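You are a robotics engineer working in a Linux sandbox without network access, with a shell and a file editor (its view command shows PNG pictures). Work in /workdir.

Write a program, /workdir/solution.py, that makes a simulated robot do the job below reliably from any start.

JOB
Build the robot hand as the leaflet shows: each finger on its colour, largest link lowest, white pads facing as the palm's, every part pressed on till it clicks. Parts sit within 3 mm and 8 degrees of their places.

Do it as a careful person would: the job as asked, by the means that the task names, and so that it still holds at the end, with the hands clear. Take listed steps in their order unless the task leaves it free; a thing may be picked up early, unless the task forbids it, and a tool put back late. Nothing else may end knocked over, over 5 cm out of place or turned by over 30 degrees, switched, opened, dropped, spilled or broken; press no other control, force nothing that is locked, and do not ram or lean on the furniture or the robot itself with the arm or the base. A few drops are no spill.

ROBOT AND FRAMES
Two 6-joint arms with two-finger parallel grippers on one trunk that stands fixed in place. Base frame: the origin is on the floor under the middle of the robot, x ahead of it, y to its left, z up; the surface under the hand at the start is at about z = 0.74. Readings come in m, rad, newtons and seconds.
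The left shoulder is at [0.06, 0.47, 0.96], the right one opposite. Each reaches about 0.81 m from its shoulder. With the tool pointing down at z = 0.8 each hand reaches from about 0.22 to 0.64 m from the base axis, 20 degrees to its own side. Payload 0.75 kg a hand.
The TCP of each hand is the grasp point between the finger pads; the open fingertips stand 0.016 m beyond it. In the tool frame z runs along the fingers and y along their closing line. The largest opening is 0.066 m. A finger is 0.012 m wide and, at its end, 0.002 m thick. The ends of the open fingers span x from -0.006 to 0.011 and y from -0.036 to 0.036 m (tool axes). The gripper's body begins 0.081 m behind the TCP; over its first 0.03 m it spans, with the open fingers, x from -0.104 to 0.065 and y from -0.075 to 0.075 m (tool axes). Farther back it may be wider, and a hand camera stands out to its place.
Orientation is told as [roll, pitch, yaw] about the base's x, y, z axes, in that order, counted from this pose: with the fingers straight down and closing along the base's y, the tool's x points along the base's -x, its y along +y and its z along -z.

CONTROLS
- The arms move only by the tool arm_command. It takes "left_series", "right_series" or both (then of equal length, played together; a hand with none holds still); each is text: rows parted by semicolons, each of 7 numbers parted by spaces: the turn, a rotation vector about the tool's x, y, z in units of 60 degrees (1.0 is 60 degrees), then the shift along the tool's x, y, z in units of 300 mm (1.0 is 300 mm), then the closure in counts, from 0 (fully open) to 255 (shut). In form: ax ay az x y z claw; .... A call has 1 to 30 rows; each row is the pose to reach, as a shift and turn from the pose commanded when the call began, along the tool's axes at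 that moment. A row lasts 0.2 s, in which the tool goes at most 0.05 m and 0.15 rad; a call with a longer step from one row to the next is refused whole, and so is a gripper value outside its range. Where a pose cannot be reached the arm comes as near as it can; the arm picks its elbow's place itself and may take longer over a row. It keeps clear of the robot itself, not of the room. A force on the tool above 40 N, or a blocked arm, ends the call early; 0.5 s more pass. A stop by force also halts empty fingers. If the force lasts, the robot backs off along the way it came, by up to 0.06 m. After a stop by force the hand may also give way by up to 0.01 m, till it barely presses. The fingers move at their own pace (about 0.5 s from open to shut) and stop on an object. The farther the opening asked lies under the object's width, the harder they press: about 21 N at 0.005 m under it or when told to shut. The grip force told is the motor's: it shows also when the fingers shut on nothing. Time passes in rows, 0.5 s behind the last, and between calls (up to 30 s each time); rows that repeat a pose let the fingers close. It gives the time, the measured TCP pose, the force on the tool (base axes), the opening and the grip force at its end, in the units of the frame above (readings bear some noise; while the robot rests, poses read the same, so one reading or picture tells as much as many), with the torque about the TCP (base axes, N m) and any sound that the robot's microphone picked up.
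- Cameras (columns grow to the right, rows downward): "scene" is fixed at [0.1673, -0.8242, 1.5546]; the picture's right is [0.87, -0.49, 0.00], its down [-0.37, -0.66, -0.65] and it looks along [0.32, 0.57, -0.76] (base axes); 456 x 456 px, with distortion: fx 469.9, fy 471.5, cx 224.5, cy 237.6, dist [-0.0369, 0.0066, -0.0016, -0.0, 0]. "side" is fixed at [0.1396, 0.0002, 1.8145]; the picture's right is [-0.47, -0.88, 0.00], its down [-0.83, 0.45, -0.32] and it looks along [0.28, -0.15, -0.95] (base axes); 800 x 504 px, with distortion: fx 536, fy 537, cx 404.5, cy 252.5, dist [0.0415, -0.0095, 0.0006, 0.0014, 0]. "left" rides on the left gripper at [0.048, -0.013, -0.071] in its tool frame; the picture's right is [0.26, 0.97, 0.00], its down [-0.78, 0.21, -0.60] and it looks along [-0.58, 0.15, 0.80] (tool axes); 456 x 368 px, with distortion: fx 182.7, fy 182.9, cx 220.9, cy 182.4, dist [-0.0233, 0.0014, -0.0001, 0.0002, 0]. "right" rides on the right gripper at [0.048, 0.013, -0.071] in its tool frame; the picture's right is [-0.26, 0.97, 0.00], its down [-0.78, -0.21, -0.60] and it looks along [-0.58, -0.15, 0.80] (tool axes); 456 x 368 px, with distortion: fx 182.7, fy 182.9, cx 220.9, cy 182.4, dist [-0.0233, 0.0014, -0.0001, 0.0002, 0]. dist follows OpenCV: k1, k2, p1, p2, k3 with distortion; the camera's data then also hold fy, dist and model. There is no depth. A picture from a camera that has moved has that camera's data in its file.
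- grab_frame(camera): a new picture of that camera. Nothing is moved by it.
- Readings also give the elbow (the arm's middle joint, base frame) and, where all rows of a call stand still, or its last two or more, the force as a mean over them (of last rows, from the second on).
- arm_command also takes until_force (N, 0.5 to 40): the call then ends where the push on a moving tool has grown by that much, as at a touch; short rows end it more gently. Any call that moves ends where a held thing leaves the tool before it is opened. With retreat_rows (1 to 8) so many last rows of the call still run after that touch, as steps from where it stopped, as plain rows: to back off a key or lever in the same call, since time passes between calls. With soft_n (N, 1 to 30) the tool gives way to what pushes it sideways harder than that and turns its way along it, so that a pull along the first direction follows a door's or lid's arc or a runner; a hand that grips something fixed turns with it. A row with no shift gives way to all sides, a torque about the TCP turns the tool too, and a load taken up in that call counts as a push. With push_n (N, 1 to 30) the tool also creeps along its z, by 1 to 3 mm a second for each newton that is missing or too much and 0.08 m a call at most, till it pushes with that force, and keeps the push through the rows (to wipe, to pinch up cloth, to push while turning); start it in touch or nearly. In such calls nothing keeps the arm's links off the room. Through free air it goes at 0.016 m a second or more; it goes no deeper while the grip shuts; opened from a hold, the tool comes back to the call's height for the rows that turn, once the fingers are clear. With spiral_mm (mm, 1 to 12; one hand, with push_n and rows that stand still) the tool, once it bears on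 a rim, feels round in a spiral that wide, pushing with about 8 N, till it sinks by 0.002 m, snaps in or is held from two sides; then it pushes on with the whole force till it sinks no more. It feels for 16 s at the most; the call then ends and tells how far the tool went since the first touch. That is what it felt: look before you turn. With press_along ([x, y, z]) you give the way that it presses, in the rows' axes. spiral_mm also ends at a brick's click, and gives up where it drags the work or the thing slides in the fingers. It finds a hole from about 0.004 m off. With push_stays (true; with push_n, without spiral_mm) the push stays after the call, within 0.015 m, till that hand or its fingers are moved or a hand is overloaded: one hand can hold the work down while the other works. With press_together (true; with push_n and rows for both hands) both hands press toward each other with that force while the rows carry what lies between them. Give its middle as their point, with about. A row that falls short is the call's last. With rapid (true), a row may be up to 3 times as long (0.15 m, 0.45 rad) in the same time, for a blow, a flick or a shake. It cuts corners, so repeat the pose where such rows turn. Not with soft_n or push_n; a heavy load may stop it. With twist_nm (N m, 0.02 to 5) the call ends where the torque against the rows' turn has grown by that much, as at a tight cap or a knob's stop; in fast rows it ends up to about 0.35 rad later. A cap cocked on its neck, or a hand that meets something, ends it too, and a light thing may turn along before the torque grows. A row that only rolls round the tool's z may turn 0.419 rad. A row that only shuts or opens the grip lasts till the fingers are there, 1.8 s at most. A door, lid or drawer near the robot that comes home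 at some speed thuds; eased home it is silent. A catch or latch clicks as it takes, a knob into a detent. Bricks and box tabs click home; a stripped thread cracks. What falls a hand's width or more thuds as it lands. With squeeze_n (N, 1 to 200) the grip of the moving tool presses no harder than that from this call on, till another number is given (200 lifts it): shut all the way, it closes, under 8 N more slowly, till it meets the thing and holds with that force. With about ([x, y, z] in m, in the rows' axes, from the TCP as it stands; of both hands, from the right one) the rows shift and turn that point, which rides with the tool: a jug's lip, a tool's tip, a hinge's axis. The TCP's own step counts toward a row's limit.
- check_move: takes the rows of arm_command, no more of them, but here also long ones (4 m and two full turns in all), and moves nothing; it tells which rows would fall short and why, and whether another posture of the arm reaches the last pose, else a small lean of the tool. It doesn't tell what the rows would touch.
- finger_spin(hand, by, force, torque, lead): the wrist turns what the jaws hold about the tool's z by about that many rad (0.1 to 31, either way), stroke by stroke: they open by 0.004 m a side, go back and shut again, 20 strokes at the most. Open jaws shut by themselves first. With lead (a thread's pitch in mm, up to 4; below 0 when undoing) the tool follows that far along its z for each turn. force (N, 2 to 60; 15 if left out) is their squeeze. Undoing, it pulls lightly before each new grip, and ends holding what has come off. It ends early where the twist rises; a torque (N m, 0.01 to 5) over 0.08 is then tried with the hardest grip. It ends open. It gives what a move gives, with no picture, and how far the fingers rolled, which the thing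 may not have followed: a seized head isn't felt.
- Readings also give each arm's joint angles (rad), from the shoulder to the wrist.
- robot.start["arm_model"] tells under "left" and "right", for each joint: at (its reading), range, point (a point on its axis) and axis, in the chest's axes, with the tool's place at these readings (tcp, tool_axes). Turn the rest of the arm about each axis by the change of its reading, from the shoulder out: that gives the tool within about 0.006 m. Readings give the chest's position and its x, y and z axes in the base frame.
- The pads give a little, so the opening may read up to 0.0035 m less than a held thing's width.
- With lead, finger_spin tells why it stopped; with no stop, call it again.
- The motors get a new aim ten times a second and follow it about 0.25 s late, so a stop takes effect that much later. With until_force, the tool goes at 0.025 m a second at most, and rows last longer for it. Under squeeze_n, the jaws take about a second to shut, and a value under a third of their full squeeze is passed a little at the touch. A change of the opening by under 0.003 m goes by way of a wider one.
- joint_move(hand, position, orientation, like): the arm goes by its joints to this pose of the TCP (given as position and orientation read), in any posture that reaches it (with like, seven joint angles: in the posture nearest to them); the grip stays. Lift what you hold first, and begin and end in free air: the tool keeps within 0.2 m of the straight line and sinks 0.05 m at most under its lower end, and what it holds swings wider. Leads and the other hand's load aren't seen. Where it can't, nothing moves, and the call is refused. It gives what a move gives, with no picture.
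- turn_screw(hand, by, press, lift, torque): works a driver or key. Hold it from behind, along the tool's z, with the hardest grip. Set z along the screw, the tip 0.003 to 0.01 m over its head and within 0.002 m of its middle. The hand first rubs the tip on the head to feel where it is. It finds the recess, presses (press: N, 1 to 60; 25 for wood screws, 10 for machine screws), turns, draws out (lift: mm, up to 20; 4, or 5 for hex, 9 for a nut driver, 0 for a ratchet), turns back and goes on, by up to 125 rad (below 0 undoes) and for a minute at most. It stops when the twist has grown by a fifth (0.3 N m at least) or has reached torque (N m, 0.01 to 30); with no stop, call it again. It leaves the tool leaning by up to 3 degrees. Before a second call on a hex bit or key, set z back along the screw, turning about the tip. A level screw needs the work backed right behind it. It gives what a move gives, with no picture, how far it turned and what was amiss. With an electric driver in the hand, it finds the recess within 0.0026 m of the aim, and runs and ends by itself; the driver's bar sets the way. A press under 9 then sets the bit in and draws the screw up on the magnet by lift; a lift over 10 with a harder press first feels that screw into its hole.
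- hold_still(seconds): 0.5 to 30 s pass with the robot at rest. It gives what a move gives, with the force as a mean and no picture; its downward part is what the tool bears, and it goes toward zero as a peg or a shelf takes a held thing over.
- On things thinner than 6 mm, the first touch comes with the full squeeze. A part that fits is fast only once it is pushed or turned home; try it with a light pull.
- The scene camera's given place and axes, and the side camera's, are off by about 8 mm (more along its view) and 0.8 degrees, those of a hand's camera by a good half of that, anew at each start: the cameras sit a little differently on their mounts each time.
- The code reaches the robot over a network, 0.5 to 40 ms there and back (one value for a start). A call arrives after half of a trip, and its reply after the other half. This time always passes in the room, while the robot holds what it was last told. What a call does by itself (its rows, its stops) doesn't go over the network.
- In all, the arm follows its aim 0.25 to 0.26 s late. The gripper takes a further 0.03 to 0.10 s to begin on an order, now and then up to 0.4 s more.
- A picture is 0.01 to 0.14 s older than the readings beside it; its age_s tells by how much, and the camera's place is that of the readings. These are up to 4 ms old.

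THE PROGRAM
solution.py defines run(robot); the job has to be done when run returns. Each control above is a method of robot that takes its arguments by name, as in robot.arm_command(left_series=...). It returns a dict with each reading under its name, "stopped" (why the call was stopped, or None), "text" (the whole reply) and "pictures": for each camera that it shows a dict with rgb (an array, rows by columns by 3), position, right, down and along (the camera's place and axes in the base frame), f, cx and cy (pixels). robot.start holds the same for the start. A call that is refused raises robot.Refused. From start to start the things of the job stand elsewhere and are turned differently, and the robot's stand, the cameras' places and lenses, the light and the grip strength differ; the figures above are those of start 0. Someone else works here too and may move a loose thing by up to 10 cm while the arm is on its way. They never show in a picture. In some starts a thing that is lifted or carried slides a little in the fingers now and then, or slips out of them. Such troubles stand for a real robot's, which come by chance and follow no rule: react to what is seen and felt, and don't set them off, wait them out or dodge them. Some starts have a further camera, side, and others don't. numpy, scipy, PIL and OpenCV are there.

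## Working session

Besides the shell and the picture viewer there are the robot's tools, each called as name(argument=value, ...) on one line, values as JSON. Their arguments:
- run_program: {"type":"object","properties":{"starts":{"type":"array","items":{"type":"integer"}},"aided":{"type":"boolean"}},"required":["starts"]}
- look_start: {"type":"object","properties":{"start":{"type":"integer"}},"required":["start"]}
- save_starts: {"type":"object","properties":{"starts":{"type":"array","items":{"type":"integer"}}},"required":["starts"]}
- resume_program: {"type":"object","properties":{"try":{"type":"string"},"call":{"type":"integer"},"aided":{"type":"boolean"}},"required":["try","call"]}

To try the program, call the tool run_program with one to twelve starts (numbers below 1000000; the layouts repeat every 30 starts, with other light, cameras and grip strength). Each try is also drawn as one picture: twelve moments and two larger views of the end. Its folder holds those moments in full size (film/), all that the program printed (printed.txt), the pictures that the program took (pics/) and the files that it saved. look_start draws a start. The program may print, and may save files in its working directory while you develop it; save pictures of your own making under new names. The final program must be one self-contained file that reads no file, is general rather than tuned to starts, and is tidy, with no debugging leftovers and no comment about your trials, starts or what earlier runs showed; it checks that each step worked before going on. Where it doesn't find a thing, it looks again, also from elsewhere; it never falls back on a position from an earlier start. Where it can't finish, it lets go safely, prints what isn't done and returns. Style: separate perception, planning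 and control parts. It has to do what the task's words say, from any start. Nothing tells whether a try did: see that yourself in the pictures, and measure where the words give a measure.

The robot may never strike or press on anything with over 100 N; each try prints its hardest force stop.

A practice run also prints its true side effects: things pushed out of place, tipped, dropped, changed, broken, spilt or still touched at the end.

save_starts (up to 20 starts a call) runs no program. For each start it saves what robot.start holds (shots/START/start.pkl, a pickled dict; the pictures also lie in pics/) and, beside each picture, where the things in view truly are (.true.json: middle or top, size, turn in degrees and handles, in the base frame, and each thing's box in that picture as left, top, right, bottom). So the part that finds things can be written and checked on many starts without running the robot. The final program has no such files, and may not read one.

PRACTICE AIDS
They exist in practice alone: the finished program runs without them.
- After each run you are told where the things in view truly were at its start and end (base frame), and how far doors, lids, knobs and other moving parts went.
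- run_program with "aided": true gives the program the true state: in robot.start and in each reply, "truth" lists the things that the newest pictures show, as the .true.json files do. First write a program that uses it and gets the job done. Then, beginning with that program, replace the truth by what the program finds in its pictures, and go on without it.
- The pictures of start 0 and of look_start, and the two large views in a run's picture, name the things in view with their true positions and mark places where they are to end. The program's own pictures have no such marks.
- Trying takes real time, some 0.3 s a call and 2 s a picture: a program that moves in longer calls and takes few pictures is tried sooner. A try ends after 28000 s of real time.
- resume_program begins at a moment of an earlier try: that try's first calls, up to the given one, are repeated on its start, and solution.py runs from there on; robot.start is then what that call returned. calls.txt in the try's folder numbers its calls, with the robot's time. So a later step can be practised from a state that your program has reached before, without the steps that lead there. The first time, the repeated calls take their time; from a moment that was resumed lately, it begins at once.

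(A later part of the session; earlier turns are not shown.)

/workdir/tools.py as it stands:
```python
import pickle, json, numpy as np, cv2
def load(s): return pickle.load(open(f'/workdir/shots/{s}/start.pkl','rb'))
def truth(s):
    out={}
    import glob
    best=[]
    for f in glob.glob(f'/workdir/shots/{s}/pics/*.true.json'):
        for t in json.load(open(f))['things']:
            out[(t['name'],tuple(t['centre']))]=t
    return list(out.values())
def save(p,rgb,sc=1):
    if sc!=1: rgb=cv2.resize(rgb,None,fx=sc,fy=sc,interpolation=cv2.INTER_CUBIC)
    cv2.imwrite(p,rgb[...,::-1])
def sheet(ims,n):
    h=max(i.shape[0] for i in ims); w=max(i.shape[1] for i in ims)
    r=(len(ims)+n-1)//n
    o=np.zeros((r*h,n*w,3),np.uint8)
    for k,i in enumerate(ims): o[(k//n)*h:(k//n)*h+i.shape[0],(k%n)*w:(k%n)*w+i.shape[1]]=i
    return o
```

run_program(starts=[0,1,2])

```text
start 0: the program ran to its end; ended at 71 s after 56 calls; force stops 0; side effects: none; picture: runs/007_start0/film.png
truly, at the start (base frame, m): red knuckle middle [0.316, -0.108, 0.768], turned 91.0 degrees; red long link middle [0.409, -0.369, 0.763], turned -165.0 degrees; red short link middle [0.322, -0.478, 0.758], turned -147.0 degrees; fingertip middle [0.375, 0.035, 0.755], turned -175.0 degrees; green knuckle middle [0.507, 0.212, 0.768], turned 69.0 degrees; green long link middle [0.268, -0.248, 0.763], turned -65.0 degrees; green short link middle [0.555, 0.082, 0.758], turned -100.0 degrees; fingertip middle [0.336, -0.565, 0.755], turned -128.0 degrees; blue knuckle middle [0.492, -0.323, 0.768], turned 162.0 degrees; blue long link middle [0.573, -0.105, 0.763], turned -73.0 degrees; blue short link middle [0.365, 0.08, 0.758], turned -134.0 degrees; fingertip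 middle [0.25, -0.129, 0.755], turned 157.0 degrees; yellow knuckle middle [0.452, 0.055, 0.768], turned -32.0 degrees; yellow long link middle [0.502, -0.517, 0.763], turned 13.0 degrees; yellow short link middle [0.26, -0.078, 0.758], turned 88.0 degrees; fingertip middle [0.546, -0.014, 0.755], turned -15.0 degrees
truly, at the end (base frame, m): red knuckle middle [0.316, -0.108, 0.768], turned 91.0 degrees; red long link middle [0.409, -0.369, 0.763], turned -165.0 degrees; red short link middle [0.322, -0.478, 0.758], turned -147.0 degrees; fingertip middle [0.375, 0.035, 0.755], turned -175.0 degrees; green knuckle middle [0.507, 0.212, 0.768], turned 69.0 degrees; green long link middle [0.268, -0.248, 0.763], turned -65.0 degrees; green short link middle [0.555, 0.082, 0.758], turned -100.0 degrees; fingertip middle [0.336, -0.565, 0.755], turned -128.0 degrees; blue knuckle middle [0.492, -0.323, 0.768], turned 162.0 degrees; blue long link middle [0.573, -0.105, 0.763], turned -73.0 degrees; blue short link middle [0.365, 0.08, 0.758], turned -134.0 degrees; fingertip middle [0.25, -0.129, 0.755], turned 157.0 degrees; yellow knuckle middle [0.452, 0.055, 0.768], turned -32.0 degrees; yellow long link middle [0.502, -0.517, 0.763], turned 13.0 degrees; yellow short link middle [0.26, -0.078, 0.758], turned 88.0 degrees; fingertip middle [0.546, -0.014, 0.755], turned -15.0 degrees

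start 1: the program ran to its end; ended at 72 s after 56 calls; force stops 0; side effects: none; picture: runs/007_start1/film.png
truly, at the start (base frame, m): red knuckle middle [0.351, -0.22, 0.768], turned -40.0 degrees; red long link middle [0.561, -0.144, 0.763], turned 87.0 degrees; red short link middle [0.295, -0.356, 0.758], turned 49.0 degrees; fingertip middle [0.392, 0.329, 0.755], turned -152.0 degrees; green knuckle middle [0.402, -0.002, 0.768], turned 23.0 degrees; green long link middle [0.617, -0.384, 0.763], turned -112.0 degrees; green short link middle [0.405, 0.072, 0.758], turned 21.0 degrees; fingertip middle [0.471, -0.201, 0.755], turned 155.0 degrees; blue knuckle middle [0.37, -0.388, 0.768], turned 157.0 degrees; blue long link middle [0.49, -0.436, 0.763], turned 70.0 degrees; blue short link middle [0.321, -0.115, 0.758], turned 121.0 degrees; fingertip middle [0.569, -0.093, 0.755], turned -87.0 degrees; yellow knuckle middle [0.501, 0.14, 0.768], turned -164.0 degrees; yellow long link middle [0.439, -0.328, 0.763], turned -36.0 degrees; yellow short link middle [0.623, -0.124, 0.758], turned 146.0 degrees; fingertip middle [0.332, -0.014, 0.755], turned 36.0 degrees
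truly, at the end (base frame, m): red knuckle middle [0.351, -0.22, 0.768], turned -40.0 degrees; red long link middle [0.561, -0.144, 0.763], turned 87.0 degrees; red short link middle [0.295, -0.356, 0.758], turned 49.0 degrees; fingertip middle [0.392, 0.329, 0.755], turned -152.0 degrees; green knuckle middle [0.402, -0.002, 0.768], turned 23.0 degrees; green long link middle [0.617, -0.384, 0.763], turned -112.0 degrees; green short link middle [0.405, 0.072, 0.758], turned 21.0 degrees; fingertip middle [0.471, -0.201, 0.755], turned 155.0 degrees; blue knuckle middle [0.37, -0.388, 0.768], turned 157.0 degrees; blue long link middle [0.49, -0.436, 0.763], turned 70.0 degrees; blue short link middle [0.321, -0.115, 0.758], turned 121.0 degrees; fingertip middle [0.569, -0.093, 0.755], turned -87.0 degrees; yellow knuckle middle [0.501, 0.14, 0.768], turned -164.0 degrees; yellow long link middle [0.439, -0.328, 0.763], turned -36.0 degrees; yellow short link middle [0.623, -0.124, 0.758], turned 146.0 degrees; fingertip middle [0.332, -0.014, 0.755], turned 36.0 degrees

start 2: the program ran to its end; ended at 71 s after 56 calls; force stops 0; side effects: none; picture: runs/007_start2/film.png
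truly, at the start (base frame, m): red knuckle middle [0.583, -0.237, 0.768], turned -70.0 degrees; red long link middle [0.314, -0.233, 0.763], turned 16.0 degrees; red short link middle [0.566, -0.3, 0.758], turned 100.0 degrees; fingertip middle [0.349, 0.044, 0.755], turned 129.0 degrees; green knuckle middle [0.481, 0.172, 0.768], turned -56.0 degrees; green long link middle [0.39, -0.303, 0.763], turned 130.0 degrees; green short link middle [0.379, -0.095, 0.758], turned 113.0 degrees; fingertip middle [0.425, -0.467, 0.755], turned -65.0 degrees; blue knuckle middle [0.371, -0.246, 0.768], turned -100.0 degrees; blue long link middle [0.326, -0.047, 0.763], turned 77.0 degrees; blue short link middle [0.591, -0.02, 0.758], turned -56.0 degrees; fingertip middle [0.382, 0.396, 0.755], turned 140.0 degrees; yellow knuckle middle [0.474, 0.303, 0.768], turned 141.0 degrees; yellow long link middle [0.306, -0.342, 0.763], turned 172.0 degrees; yellow short link middle [0.539, 0.174, 0.758], turned -166.0 degrees; fingertip middle [0.58, 0.095, 0.755], turned 94.0 degrees
truly, at the end (base frame, m): red knuckle middle [0.583, -0.237, 0.768], turned -70.0 degrees; red long link middle [0.314, -0.233, 0.763], turned 16.0 degrees; red short link middle [0.566, -0.3, 0.758], turned 100.0 degrees; fingertip middle [0.349, 0.044, 0.755], turned 129.0 degrees; green knuckle middle [0.481, 0.172, 0.768], turned -56.0 degrees; green long link middle [0.39, -0.303, 0.763], turned 130.0 degrees; green short link middle [0.379, -0.095, 0.758], turned 113.0 degrees; fingertip middle [0.425, -0.467, 0.755], turned -65.0 degrees; blue knuckle middle [0.371, -0.246, 0.768], turned -100.0 degrees; blue long link middle [0.326, -0.047, 0.763], turned 77.0 degrees; blue short link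 middle [0.591, -0.02, 0.758], turned -56.0 degrees; fingertip middle [0.382, 0.396, 0.755], turned 140.0 degrees; yellow knuckle middle [0.474, 0.303, 0.768], turned 141.0 degrees; yellow long link middle [0.306, -0.342, 0.763], turned 172.0 degrees; yellow short link middle [0.539, 0.174, 0.758], turned -166.0 degrees; fingertip middle [0.58, 0.095, 0.755], turned 94.0 degrees
```

```bash
cd /workdir && cat > t9.py <<'EOF'
import pickle, numpy as np
np.set_printoptions(linewidth=200,suppress=True)
for s in (0,1):
    L=pickle.load(open(f'runs/007_start{s}/e1.pkl','rb'))
    for i,(tag,qc,qm,qr,t,f,dt) in enumerate(L):
        if tag=='at': q0=qc; 
        if tag=='pre': continue
        j=[0,1,3,4,5,6]
        print('%5s'%tag,'%5.0f'%(1000*(qc-q0)[0]),(1000*(qm-q0))[j].round(1),(1000*(qc-qm))[j].round(1),t,f,round(dt,2))
    print()
EOF
python t9.py; ls -la --time-style=full-iso runs/007_start*/e1.pkl
```

```text
   at     0 [  5.2  -9.  -12.6 -12.2   4.4  -1.6] [-5.2  9.  12.6 12.2 -4.4  1.6] 2.5 [0.5, 0.5, 0.8] 0.76
still     0 [  5.   -9.2  -9.3 -10.9   2.8   0.3] [-5.   9.2  9.3 10.9 -2.8 -0.3] 4.0 [-1.0, -0.3, 0.6] 0
still     0 [  5.5  -7.8  -9.5 -11.1   4.5   0.8] [-5.5  7.8  9.5 11.1 -4.5 -0.8] 7.5 [-0.5, -0.3, 0.4] 0
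    s     4 [ 5.2 -4.5 -5.6 -5.5  6.9  8.4] [-1.2  8.5  9.6  9.5 -2.9 -4.4] 8.4 [0.6, 0.5, 0.0] 1.11
    s     8 [ 6.4  0.6  1.7  2.2  7.7 11.3] [ 1.6  7.4  6.3  5.8  0.3 -3.3] 9.4 [0.4, 0.7, 1.6] 0.56
    s     4 [6.2 3.1 1.9 2.  8.  6.1] [-2.2  0.9  2.1  2.  -4.  -2.1] 10.3 [-1.6, -1.4, -0.5] 0.57
    s     0 [ 6.   4.2 -0.3 -2.8  6.5  6. ] [-6.  -4.2  0.3  2.8 -6.5 -6. ] 11.2 [-1.4, -1.4, -0.4] 0.56
    s    -4 [ 1.2  4.1 -3.5 -5.9  1.8  1.4] [-5.2 -8.1 -0.5  1.9 -5.8 -5.4] 12.1 [-2.1, -3.0, -0.6] 0.77
    s    -8 [ -4.6   3.7 -13.8  -9.3   2.3  -6.3] [ -3.4 -11.7   5.8   1.3 -10.3  -1.7] 13.1 [-1.9, -1.9, -0.7] 0.78
    s   -12 [ -8.4   3.3 -17.4 -13.5  -2.  -13. ] [ -3.6 -15.3   5.4   1.5 -10.    1. ] 14.0 [0.3, 0.6, 0.4] 1.28
    s   -16 [ -8.4   2.1 -16.7 -21.2 -10.7 -11.7] [ -7.6 -18.1   0.7   5.2  -5.3  -4.3] 14.9 [0.6, 0.7, -0.3] 0.61
    s   -20 [-17.    0.8 -21.2 -20.3 -12.2 -21.5] [ -3.  -20.8   1.2   0.3  -7.8   1.5] 15.8 [1.9, 2.1, -0.5] 0.82
    s   -26 [-22.5   0.4 -23.8 -27.  -20.5 -22.8] [ -3.5 -26.4  -2.2   1.   -5.5  -3.2] 16.8 [0.6, -0.7, -1.6] 0.78
    s   -32 [-24.5  -5.8 -31.7 -36.3 -25.8 -25.9] [ -7.5 -26.2  -0.3   4.3  -6.2  -6.1] 17.7 [0.5, 0.4, -1.7] 0.83
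    s   -40 [-34.  -15.2 -40.4 -42.  -33.7 -36.1] [ -6.  -24.8   0.4   2.   -6.3  -3.9] 18.6 [2.1, 2.0, 0.6] 0.56
    s   -50 [-46.4 -26.6 -55.6 -49.8 -38.8 -49.9] [ -3.6 -23.4   5.6  -0.2 -11.2  -0.1] 19.5 [2.1, 3.0, -0.9] 1.06
    s   -45 [-46.  -26.5 -56.5 -50.5 -35.  -47.4] [  1.  -18.5  11.5   5.5 -10.    2.4] 20.4 [-0.3, -0.6, -1.1] 0.57
    s   -40 [-43.5 -27.4 -48.8 -42.3 -37.  -42.9] [  3.5 -12.6   8.8   2.3  -3.    2.9] 21.4 [4.4, 1.8, 0.9] 0.54
    s   -35 [-37.7 -26.3 -44.4 -39.5 -34.7 -36.9] [ 2.7 -8.7  9.4  4.5 -0.3  1.9] 22.3 [2.6, 2.1, 2.2] 0.72
    s   -30 [-32.7 -26.2 -37.6 -37.6 -31.9 -30.4] [ 2.7 -3.8  7.6  7.6  1.9  0.4] 23.2 [2.4, 1.7, 0.1] 0.63
    s   -25 [-26.8 -25.8 -36.  -32.1 -18.  -22.4] [ 1.8  0.8 11.   7.1 -7.  -2.6] 24.1 [-0.5, -0.4, 0.3] 0.77
    s   -20 [-22.5 -25.5 -28.8 -24.7 -19.8 -23.1] [ 2.5  5.5  8.8  4.7 -0.2  3.1] 25.1 [0.1, 1.0, 0.8] 1.25
    s   -10 [-10.1 -14.8 -22.  -18.2  -6.7 -12. ] [ 0.1  4.8 12.   8.2 -3.3  2. ] 26.0 [0.2, 0.2, 1.5] 0.76
    s     0 [  0.7  -9.3  -2.2 -10.9  -4.2  -1. ] [-0.7  9.3  2.2 10.9  4.2  1. ] 26.9 [0.7, 0.0, 1.3] 0.72
    s    10 [9.2 4.  4.8 3.1 8.5 9. ] [0.8 6.  5.2 6.9 1.5 1. ] 27.8 [-0.7, -1.1, 0.2] 0.79
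still    10 [8.8 4.4 5.2 4.4 9.2 8.6] [1.2 5.6 4.8 5.6 0.8 1.4] 29.3 [-0.9, -0.6, 0.5] 0
still    10 [ 9.5  7.8  3.8  4.8 12.1  9.2] [ 0.5  2.2  6.2  5.2 -2.1  0.8] 34.9 [-0.7, -1.0, 0.4] 0
   at     0 [-12.1 -11.9  -3.7   3.3  -7.  -17.5] [12.1 11.9  3.7 -3.3  7.  17.5] 38.5 [0.0, -0.5, 0.5] 0.87
still     0 [-12.2  -8.5  -2.4   6.2  -5.  -16.8] [12.2  8.5  2.4 -6.2  5.  16.8] 40.0 [1.3, 0.1, 0.2] 0
still     0 [-12.   -7.5  -1.8   6.6  -3.8 -16.9] [12.   7.5  1.8 -6.6  3.8 16.9] 43.5 [-0.8, 0.0, 0.0] 0
    s     4 [ -6.5  -5.8  -2.7  10.4   2.7 -13.1] [10.5  9.8  6.7 -6.4  1.3 17.1] 44.5 [-0.5, -0.1, 0.9] 0.76
    s     8 [-0.9 -3.2  2.6 16.3  4.6 -8.4] [ 8.9 11.2  5.4 -8.3  3.4 16.4] 45.4 [-0.1, -0.6, 1.1] 0.75
    s     4 [-0.1 -2.9  3.5 12.5  4.7 -4.7] [ 4.1  6.9  0.5 -8.5 -0.7  8.7] 46.3 [-0.2, -0.3, -0.5] 1.34
    s     0 [ 0.1 -2.7  3.2 11.6  4.1 -4.1] [ -0.1   2.7  -3.2 -11.6  -4.1   4.1] 47.2 [-1.4, -1.0, 1.2] 0.57
    s    -4 [-3.2 -3.4  3.5  6.  -7.4 -7.8] [ -0.8  -0.6  -7.5 -10.    3.4   3.8] 48.1 [0.0, -0.2, -1.4] 0.78
    s    -8 [ -6.1  -5.4  -0.3   1.  -10.9 -10.3] [-1.9 -2.6 -7.7 -9.   2.9  2.3] 49.1 [-0.3, -0.7, -1.3] 0.64
    s   -12 [ -9.3  -7.7  -1.1  -0.2 -14.8 -14. ] [ -2.7  -4.3 -10.9 -11.8   2.8   2. ] 50.0 [0.3, -0.2, -1.5] 0.65
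    s   -16 [-15.7  -7.5  -8.4  -3.7 -15.1 -19.8] [ -0.3  -8.5  -7.6 -12.3  -0.9   3.8] 50.9 [0.0, 0.2, -2.1] 0.55
    s   -20 [-17.8 -13.3 -10.2 -13.  -19.8 -20.6] [-2.2 -6.7 -9.8 -7.  -0.2  0.6] 51.8 [0.4, 1.0, -1.5] 1.22
    s   -26 [-25.3 -16.2 -18.2 -15.2 -25.9 -29.6] [ -0.7  -9.8  -7.8 -10.8  -0.1   3.6] 52.8 [-0.2, 0.2, -1.3] 0.81
    s   -32 [-28.7 -22.7 -27.  -24.1 -28.1 -31.6] [-3.3 -9.3 -5.  -7.9 -3.9 -0.4] 53.7 [1.0, 0.0, -2.1] 0.73
    s   -40 [-37.2 -31.9 -30.8 -27.8 -39.6 -38.4] [ -2.8  -8.1  -9.2 -12.2  -0.4  -1.6] 54.6 [0.3, -0.1, -1.2] 0.75
    s   -50 [-43.4 -41.5 -42.1 -43.1 -46.5 -50.2] [-6.6 -8.5 -7.9 -6.9 -3.5  0.2] 55.5 [0.6, -0.6, -1.2] 0.65
    s   -45 [-43.5 -42.8 -40.6 -39.7 -52.1 -52.2] [-1.5 -2.2 -4.4 -5.3  7.1  7.2] 56.5 [0.9, 0.2, -0.6] 0.78
    s   -40 [-41.1 -41.6 -40.7 -34.4 -47.8 -41. ] [ 1.1  1.6  0.7 -5.6  7.8  1. ] 57.4 [0.5, -0.1, 0.7] 1.23
    s   -35 [-30.1 -42.2 -38.3 -33.2 -42.4 -31.2] [-4.9  7.2  3.3 -1.8  7.4 -3.8] 58.3 [0.9, -0.5, 1.4] 0.8
    s   -30 [-29.3 -36.7 -32.8 -23.3 -35.5 -31.8] [-0.7  6.7  2.8 -6.7  5.5  1.8] 59.2 [0.3, 0.2, 0.8] 0.79
    s   -25 [-25.7 -35.3 -23.8 -19.5 -34.2 -29.4] [ 0.7 10.3 -1.2 -5.5  9.2  4.4] 60.2 [-0.4, -0.2, 1.0] 0.79
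    s   -20 [-25.4 -29.8 -22.3  -7.5 -25.5 -30. ] [  5.4   9.8   2.3 -12.5   5.5  10. ] 61.1 [0.2, -0.3, 1.0] 0.78
    s   -10 [-12.2 -20.1 -11.4  -3.3 -20.3 -18. ] [ 2.2 10.1  1.4 -6.7 10.3  8. ] 62.0 [0.2, -0.4, -0.2] 0.8
    s     0 [ 0.9 -8.4 -2.8  4.1 -9.5  0.2] [-0.9  8.4  2.8 -4.1  9.5 -0.2] 63.0 [1.0, 0.0, 1.4] 1.27
    s    10 [10.1  0.3  5.1 13.2  2.5  5. ] [-0.1  9.7  4.9 -3.2  7.5  5. ] 63.9 [0.1, 0.2, 0.5] 0.68
still    10 [11.2  0.3  5.9 13.7  4.5  5.8] [-1.2  9.7  4.1 -3.7  5.5  4.2] 65.4 [0.8, 0.3, 0.1] 0
still    10 [11.4  0.6  8.3 12.8  4.8  7.5] [-1.4  9.4  1.7 -2.8  5.2  2.5] 70.9 [0.9, -0.3, 0.8] 0

   at     0 [ -2.   -1.6 -13.   -1.2   2.5  -5. ] [ 2.   1.6 13.   1.2 -2.5  5. ] 2.8 [0.7, 0.3, 0.7] 0.88
still     0 [ -1.9  -2.4 -10.4  -1.2   0.7  -4.9] [ 1.9  2.4 10.4  1.2 -0.7  4.9] 4.3 [1.2, -0.1, 0.8] 0
still     0 [-2.3 -1.5 -8.7 -0.1  2.3 -5.3] [ 2.3  1.5  8.7  0.1 -2.3  5.3] 7.8 [0.3, -0.4, 0.7] 0
    s     4 [-0.3  4.1 -8.8  4.1  6.5 -3.4] [ 4.3 -0.1 12.8 -0.1 -2.5  7.4] 8.7 [1.3, -0.3, 1.0] 1.13
    s     8 [ 2.8  3.8  0.4  9.1  6.4 -0.5] [ 5.2  4.2  7.6 -1.1  1.6  8.5] 9.7 [0.0, 0.1, 0.8] 0.55
    s     4 [ 2.3  5.6 -0.8  7.4  9.9 -1. ] [ 1.7 -1.6  4.8 -3.4 -5.9  5. ] 10.6 [-1.5, -1.9, -0.6] 0.74
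    s     0 [ 1.7  5.7 -0.9  5.6  4.9 -2.5] [-1.7 -5.7  0.9 -5.6 -4.9  2.5] 11.5 [-1.0, -0.8, -1.6] 0.73
    s    -4 [-2.5  5.3 -8.8  1.3  5.  -7.5] [-1.5 -9.3  4.8 -5.3 -9.   3.5] 12.5 [-0.3, -0.9, -1.6] 0.75
    s    -8 [ -6.8   5.1  -7.8  -3.4  -7.6 -11.7] [ -1.2 -13.1  -0.2  -4.6  -0.4   3.7] 13.4 [2.8, 2.8, 1.0] 0.75
    s   -12 [ -9.7   4.2  -6.9  -4.6  -9.1 -14.5] [ -2.3 -16.2  -5.1  -7.4  -2.9   2.5] 14.3 [-0.3, -1.1, -0.8] 1.09
    s   -16 [-12.2   4.2  -9.1 -12.9 -16.9 -16.7] [ -3.8 -20.2  -6.9  -3.1   0.9   0.7] 15.3 [1.3, 1.4, -0.9] 0.74
    s   -20 [-19.    3.7 -15.6 -13.7 -15.7 -21.5] [ -1.  -23.7  -4.4  -6.3  -4.3   1.5] 16.2 [0.9, 1.7, -0.9] 0.75
    s   -26 [-27.   -0.8 -25.9 -17.2 -19.9 -29.8] [  1.  -25.2  -0.1  -8.8  -6.1   3.8] 17.1 [1.7, 1.3, -0.8] 0.77
    s   -32 [-30.9  -8.3 -25.9 -27.8 -30.7 -33.6] [ -1.1 -23.7  -6.1  -4.2  -1.3   1.6] 18.1 [1.5, 1.8, -0.8] 0.62
    s   -40 [-38.5 -14.8 -40.7 -36.5 -35.5 -40.9] [ -1.5 -25.2   0.7  -3.5  -4.5   0.9] 19.0 [2.4, 1.7, -1.0] 0.57
    s   -50 [-48.9 -23.8 -49.1 -41.9 -42.7 -50.3] [ -1.1 -26.2  -0.9  -8.1  -7.3   0.3] 19.9 [1.0, 0.7, -1.8] 1.21
    s   -45 [-49.1 -25.2 -46.5 -41.7 -46.7 -48.5] [  4.1 -19.8   1.5  -3.3   1.7   3.5] 20.8 [3.7, 3.2, 1.0] 0.55
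    s   -40 [-41.7 -26.1 -44.5 -38.6 -39.2 -41. ] [  1.7 -13.9   4.5  -1.4  -0.8   1. ] 21.8 [2.1, 1.6, 1.5] 0.71
    s   -35 [-38.9 -26.1 -44.3 -31.7 -33.4 -38.4] [ 3.9 -8.9  9.3 -3.3 -1.6  3.4] 22.7 [1.9, 1.7, 0.5] 0.54
    s   -30 [-33.1 -26.  -36.1 -30.2 -27.9 -32. ] [ 3.1 -4.   6.1  0.2 -2.1  2. ] 23.6 [-1.3, -0.7, -0.8] 0.71
    s   -25 [-28.9 -25.8 -35.1 -19.5 -26.4 -28.1] [ 3.9  0.8 10.1 -5.5  1.4  3.1] 24.6 [-0.1, 0.3, 1.9] 0.76
    s   -20 [-24.7 -21.2 -31.8 -19.4 -17.8 -23.3] [ 4.7  1.2 11.8 -0.6 -2.2  3.3] 25.5 [0.0, -0.3, 0.7] 1.08
    s   -10 [-14.3 -12.1 -23.   -7.6  -6.8 -14.5] [ 4.3  2.1 13.  -2.4 -3.2  4.5] 26.4 [0.6, -0.9, 1.3] 0.82
    s     0 [-3.9 -8.4 -5.7  0.5 -0.8 -5. ] [ 3.9  8.4  5.7 -0.5  0.8  5. ] 27.4 [0.8, 0.0, 0.8] 0.68
    s    10 [11.4  6.5  1.1  8.8  9.9  9.1] [-1.4  3.5  8.9  1.2  0.1  0.9] 28.3 [-0.2, 0.5, 0.6] 0.73
still    10 [11.9  7.9 -0.   8.6 12.5  9.5] [-1.9  2.1 10.   1.4 -2.5  0.5] 29.8 [0.1, -1.6, 0.1] 0
still    10 [11.8 10.  -0.3  9.7 15.   9.4] [-1.8 -0.  10.3  0.3 -5.   0.6] 35.3 [-1.6, -0.4, -0.3] 0
   at     0 [ 2.6 -7.6 -0.9 10.6 -4.5 -6.2] [ -2.6   7.6   0.9 -10.6   4.5   6.2] 39.0 [0.3, -0.2, 0.1] 0.86
still     0 [ 3.3 -8.   0.2 11.1 -2.4 -5.7] [ -3.3   8.   -0.2 -11.1   2.4   5.7] 40.5 [0.3, 0.2, -0.1] 0
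still     0 [ 3.7 -6.2  1.2 10.7 -3.  -7.1] [ -3.7   6.2  -1.2 -10.7   3.    7.1] 44.0 [0.6, -0.2, 0.1] 0
    s     4 [ 7.3 -1.9  3.7 14.  -1.8  3.9] [ -3.3   5.9   0.3 -10.    5.8   0.1] 45.0 [0.4, 0.1, 1.7] 0.78
    s     8 [ 9.2  0.8  7.  16.9  2.4  5.3] [-1.2  7.2  1.  -8.9  5.6  2.7] 45.9 [0.5, 0.2, 0.0] 0.86
    s     4 [ 7.2  0.4  8.2 19.2  0.7  1.2] [ -3.2   3.6  -4.2 -15.2   3.3   2.8] 46.9 [-0.4, -0.4, 0.1] 1.05
    s     0 [  3.7   0.6   5.7  19.7   2.3 -10.5] [ -3.7  -0.6  -5.7 -19.7  -2.3  10.5] 47.8 [-1.8, 0.2, -1.4] 0.79
    s    -4 [  0.2   0.5   3.4  14.5  -1.  -12.4] [ -4.2  -4.5  -7.4 -18.5  -3.    8.4] 48.7 [-0.8, 0.1, -0.8] 0.81
    s    -8 [ -0.3   0.7  -0.3   5.6  -5.6 -11.7] [ -7.7  -8.7  -7.7 -13.6  -2.4   3.7] 49.7 [0.6, 0.4, -2.9] 0.8
    s   -12 [-11.6  -1.6  -4.9   7.  -10.2 -23.7] [ -0.4 -10.4  -7.1 -19.   -1.8  11.7] 50.6 [-0.4, 0.0, -2.2] 0.75
    s   -16 [-12.6  -8.8  -7.5  -1.1 -14.3 -22.9] [ -3.4  -7.2  -8.5 -14.9  -1.7   6.9] 51.5 [-0.2, 0.7, -2.1] 0.55
    s   -20 [-21.7 -10.  -10.7  -5.7 -20.7 -32. ] [  1.7 -10.   -9.3 -14.3   0.7  12. ] 52.5 [0.5, -0.2, -1.3] 1.21
    s   -26 [-22.7 -17.  -13.8  -9.4 -28.  -29.7] [ -3.3  -9.  -12.2 -16.6   2.    3.7] 53.4 [0.1, -0.1, -1.3] 0.74
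    s   -32 [-32.4 -20.3 -22.6 -16.8 -32.8 -39.5] [  0.4 -11.7  -9.4 -15.2   0.8   7.5] 54.3 [0.3, 0.3, -1.5] 0.76
    s   -40 [-43.7 -28.4 -30.2 -19.2 -41.2 -48.7] [  3.7 -11.6  -9.8 -20.8   1.2   8.7] 55.3 [1.0, -0.7, -1.0] 0.75
    s   -50 [-52.1 -39.3 -39.2 -35.4 -49.6 -59.3] [  2.1 -10.7 -10.8 -14.6  -0.4   9.3] 56.2 [0.7, -0.3, -1.6] 0.6
    s   -45 [-49.2 -40.2 -39.1 -34.7 -50.3 -54.8] [  4.2  -4.8  -5.9 -10.3   5.3   9.8] 57.1 [0.5, 0.2, -1.4] 0.77
    s   -40 [-47.2 -40.3 -39.3 -28.3 -47.7 -53.7] [  7.2   0.3  -0.7 -11.7   7.7  13.7] 58.1 [0.6, -0.2, 0.2] 1.2
    s   -35 [-39.9 -40.1 -35.2 -18.8 -39.4 -48.1] [  4.9   5.1   0.2 -16.2   4.4  13.1] 59.0 [-0.1, -0.3, 0.5] 0.82
    s   -30 [-33.9 -32.4 -30.  -16.7 -37.7 -42.2] [  3.9   2.4  -0.  -13.3   7.7  12.2] 59.9 [0.2, 0.6, -0.1] 0.77
    s   -25 [-24.7 -28.5 -24.9 -14.3 -30.5 -35.4] [ -0.3   3.5  -0.1 -10.7   5.5  10.4] 60.9 [0.8, -0.2, 0.3] 0.75
    s   -20 [-18.3 -24.6 -18.6  -9.7 -24.2 -21.5] [ -1.7   4.6  -1.4 -10.3   4.2   1.5] 61.8 [-1.0, -0.2, 0.3] 0.79
    s   -10 [-13.2 -17.8 -10.    1.7 -14.6 -21.1] [  3.2   7.8   0.  -11.7   4.6  11.1] 62.7 [0.6, -1.7, 0.7] 0.84
    s     0 [-2.4 -9.4  0.7 11.9 -6.  -6.8] [  2.4   9.4  -0.7 -11.9   6.    6.8] 63.7 [-0.2, -0.1, 1.1] 1.24
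    s    10 [10.6  3.7  7.1 18.4  6.4  5. ] [-0.6  6.3  2.9 -8.4  3.6  5. ] 64.6 [0.0, 0.6, 1.5] 0.76
still    10 [10.7  3.2  8.7 18.4  5.3  5.1] [-0.7  6.8  1.3 -8.4  4.7  4.9] 66.1 [-0.5, 0.2, 1.4] 0
still    10 [12.2  3.7 11.  17.4  5.5  7. ] [-2.2  6.3 -1.  -7.4  4.5  3. ] 71.6 [-0.1, 0.2, 0.5] 0

-rw-r--r-- 1 agent agent 17553 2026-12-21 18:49:21.096609210 +0000 runs/007_start0/e1.pkl
-rw-r--r-- 1 agent agent 17553 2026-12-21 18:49:22.181015960 +0000 runs/007_start1/e1.pkl
-rw-r--r-- 1 agent agent 17553 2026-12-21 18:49:23.649559744 +0000 runs/007_start2/e1.pkl
```

```bash
cd /workdir && cat > t10.py <<'EOF'
from tools import *
ims=[]
for s in range(0,12):
    st=load(s); ims.append(cv2.resize(st['pictures']['side']['rgb'],None,fx=.8,fy=.8,interpolation=cv2.INTER_AREA))
save('v/a.png',sheet(ims,3))
ims=[]
for s in range(0,12):
    st=load(s); ims.append(st['pictures']['scene']['rgb'])
save('v/b.png',sheet(ims,4))
EOF
python t10.py
```

```text
(no output)
```

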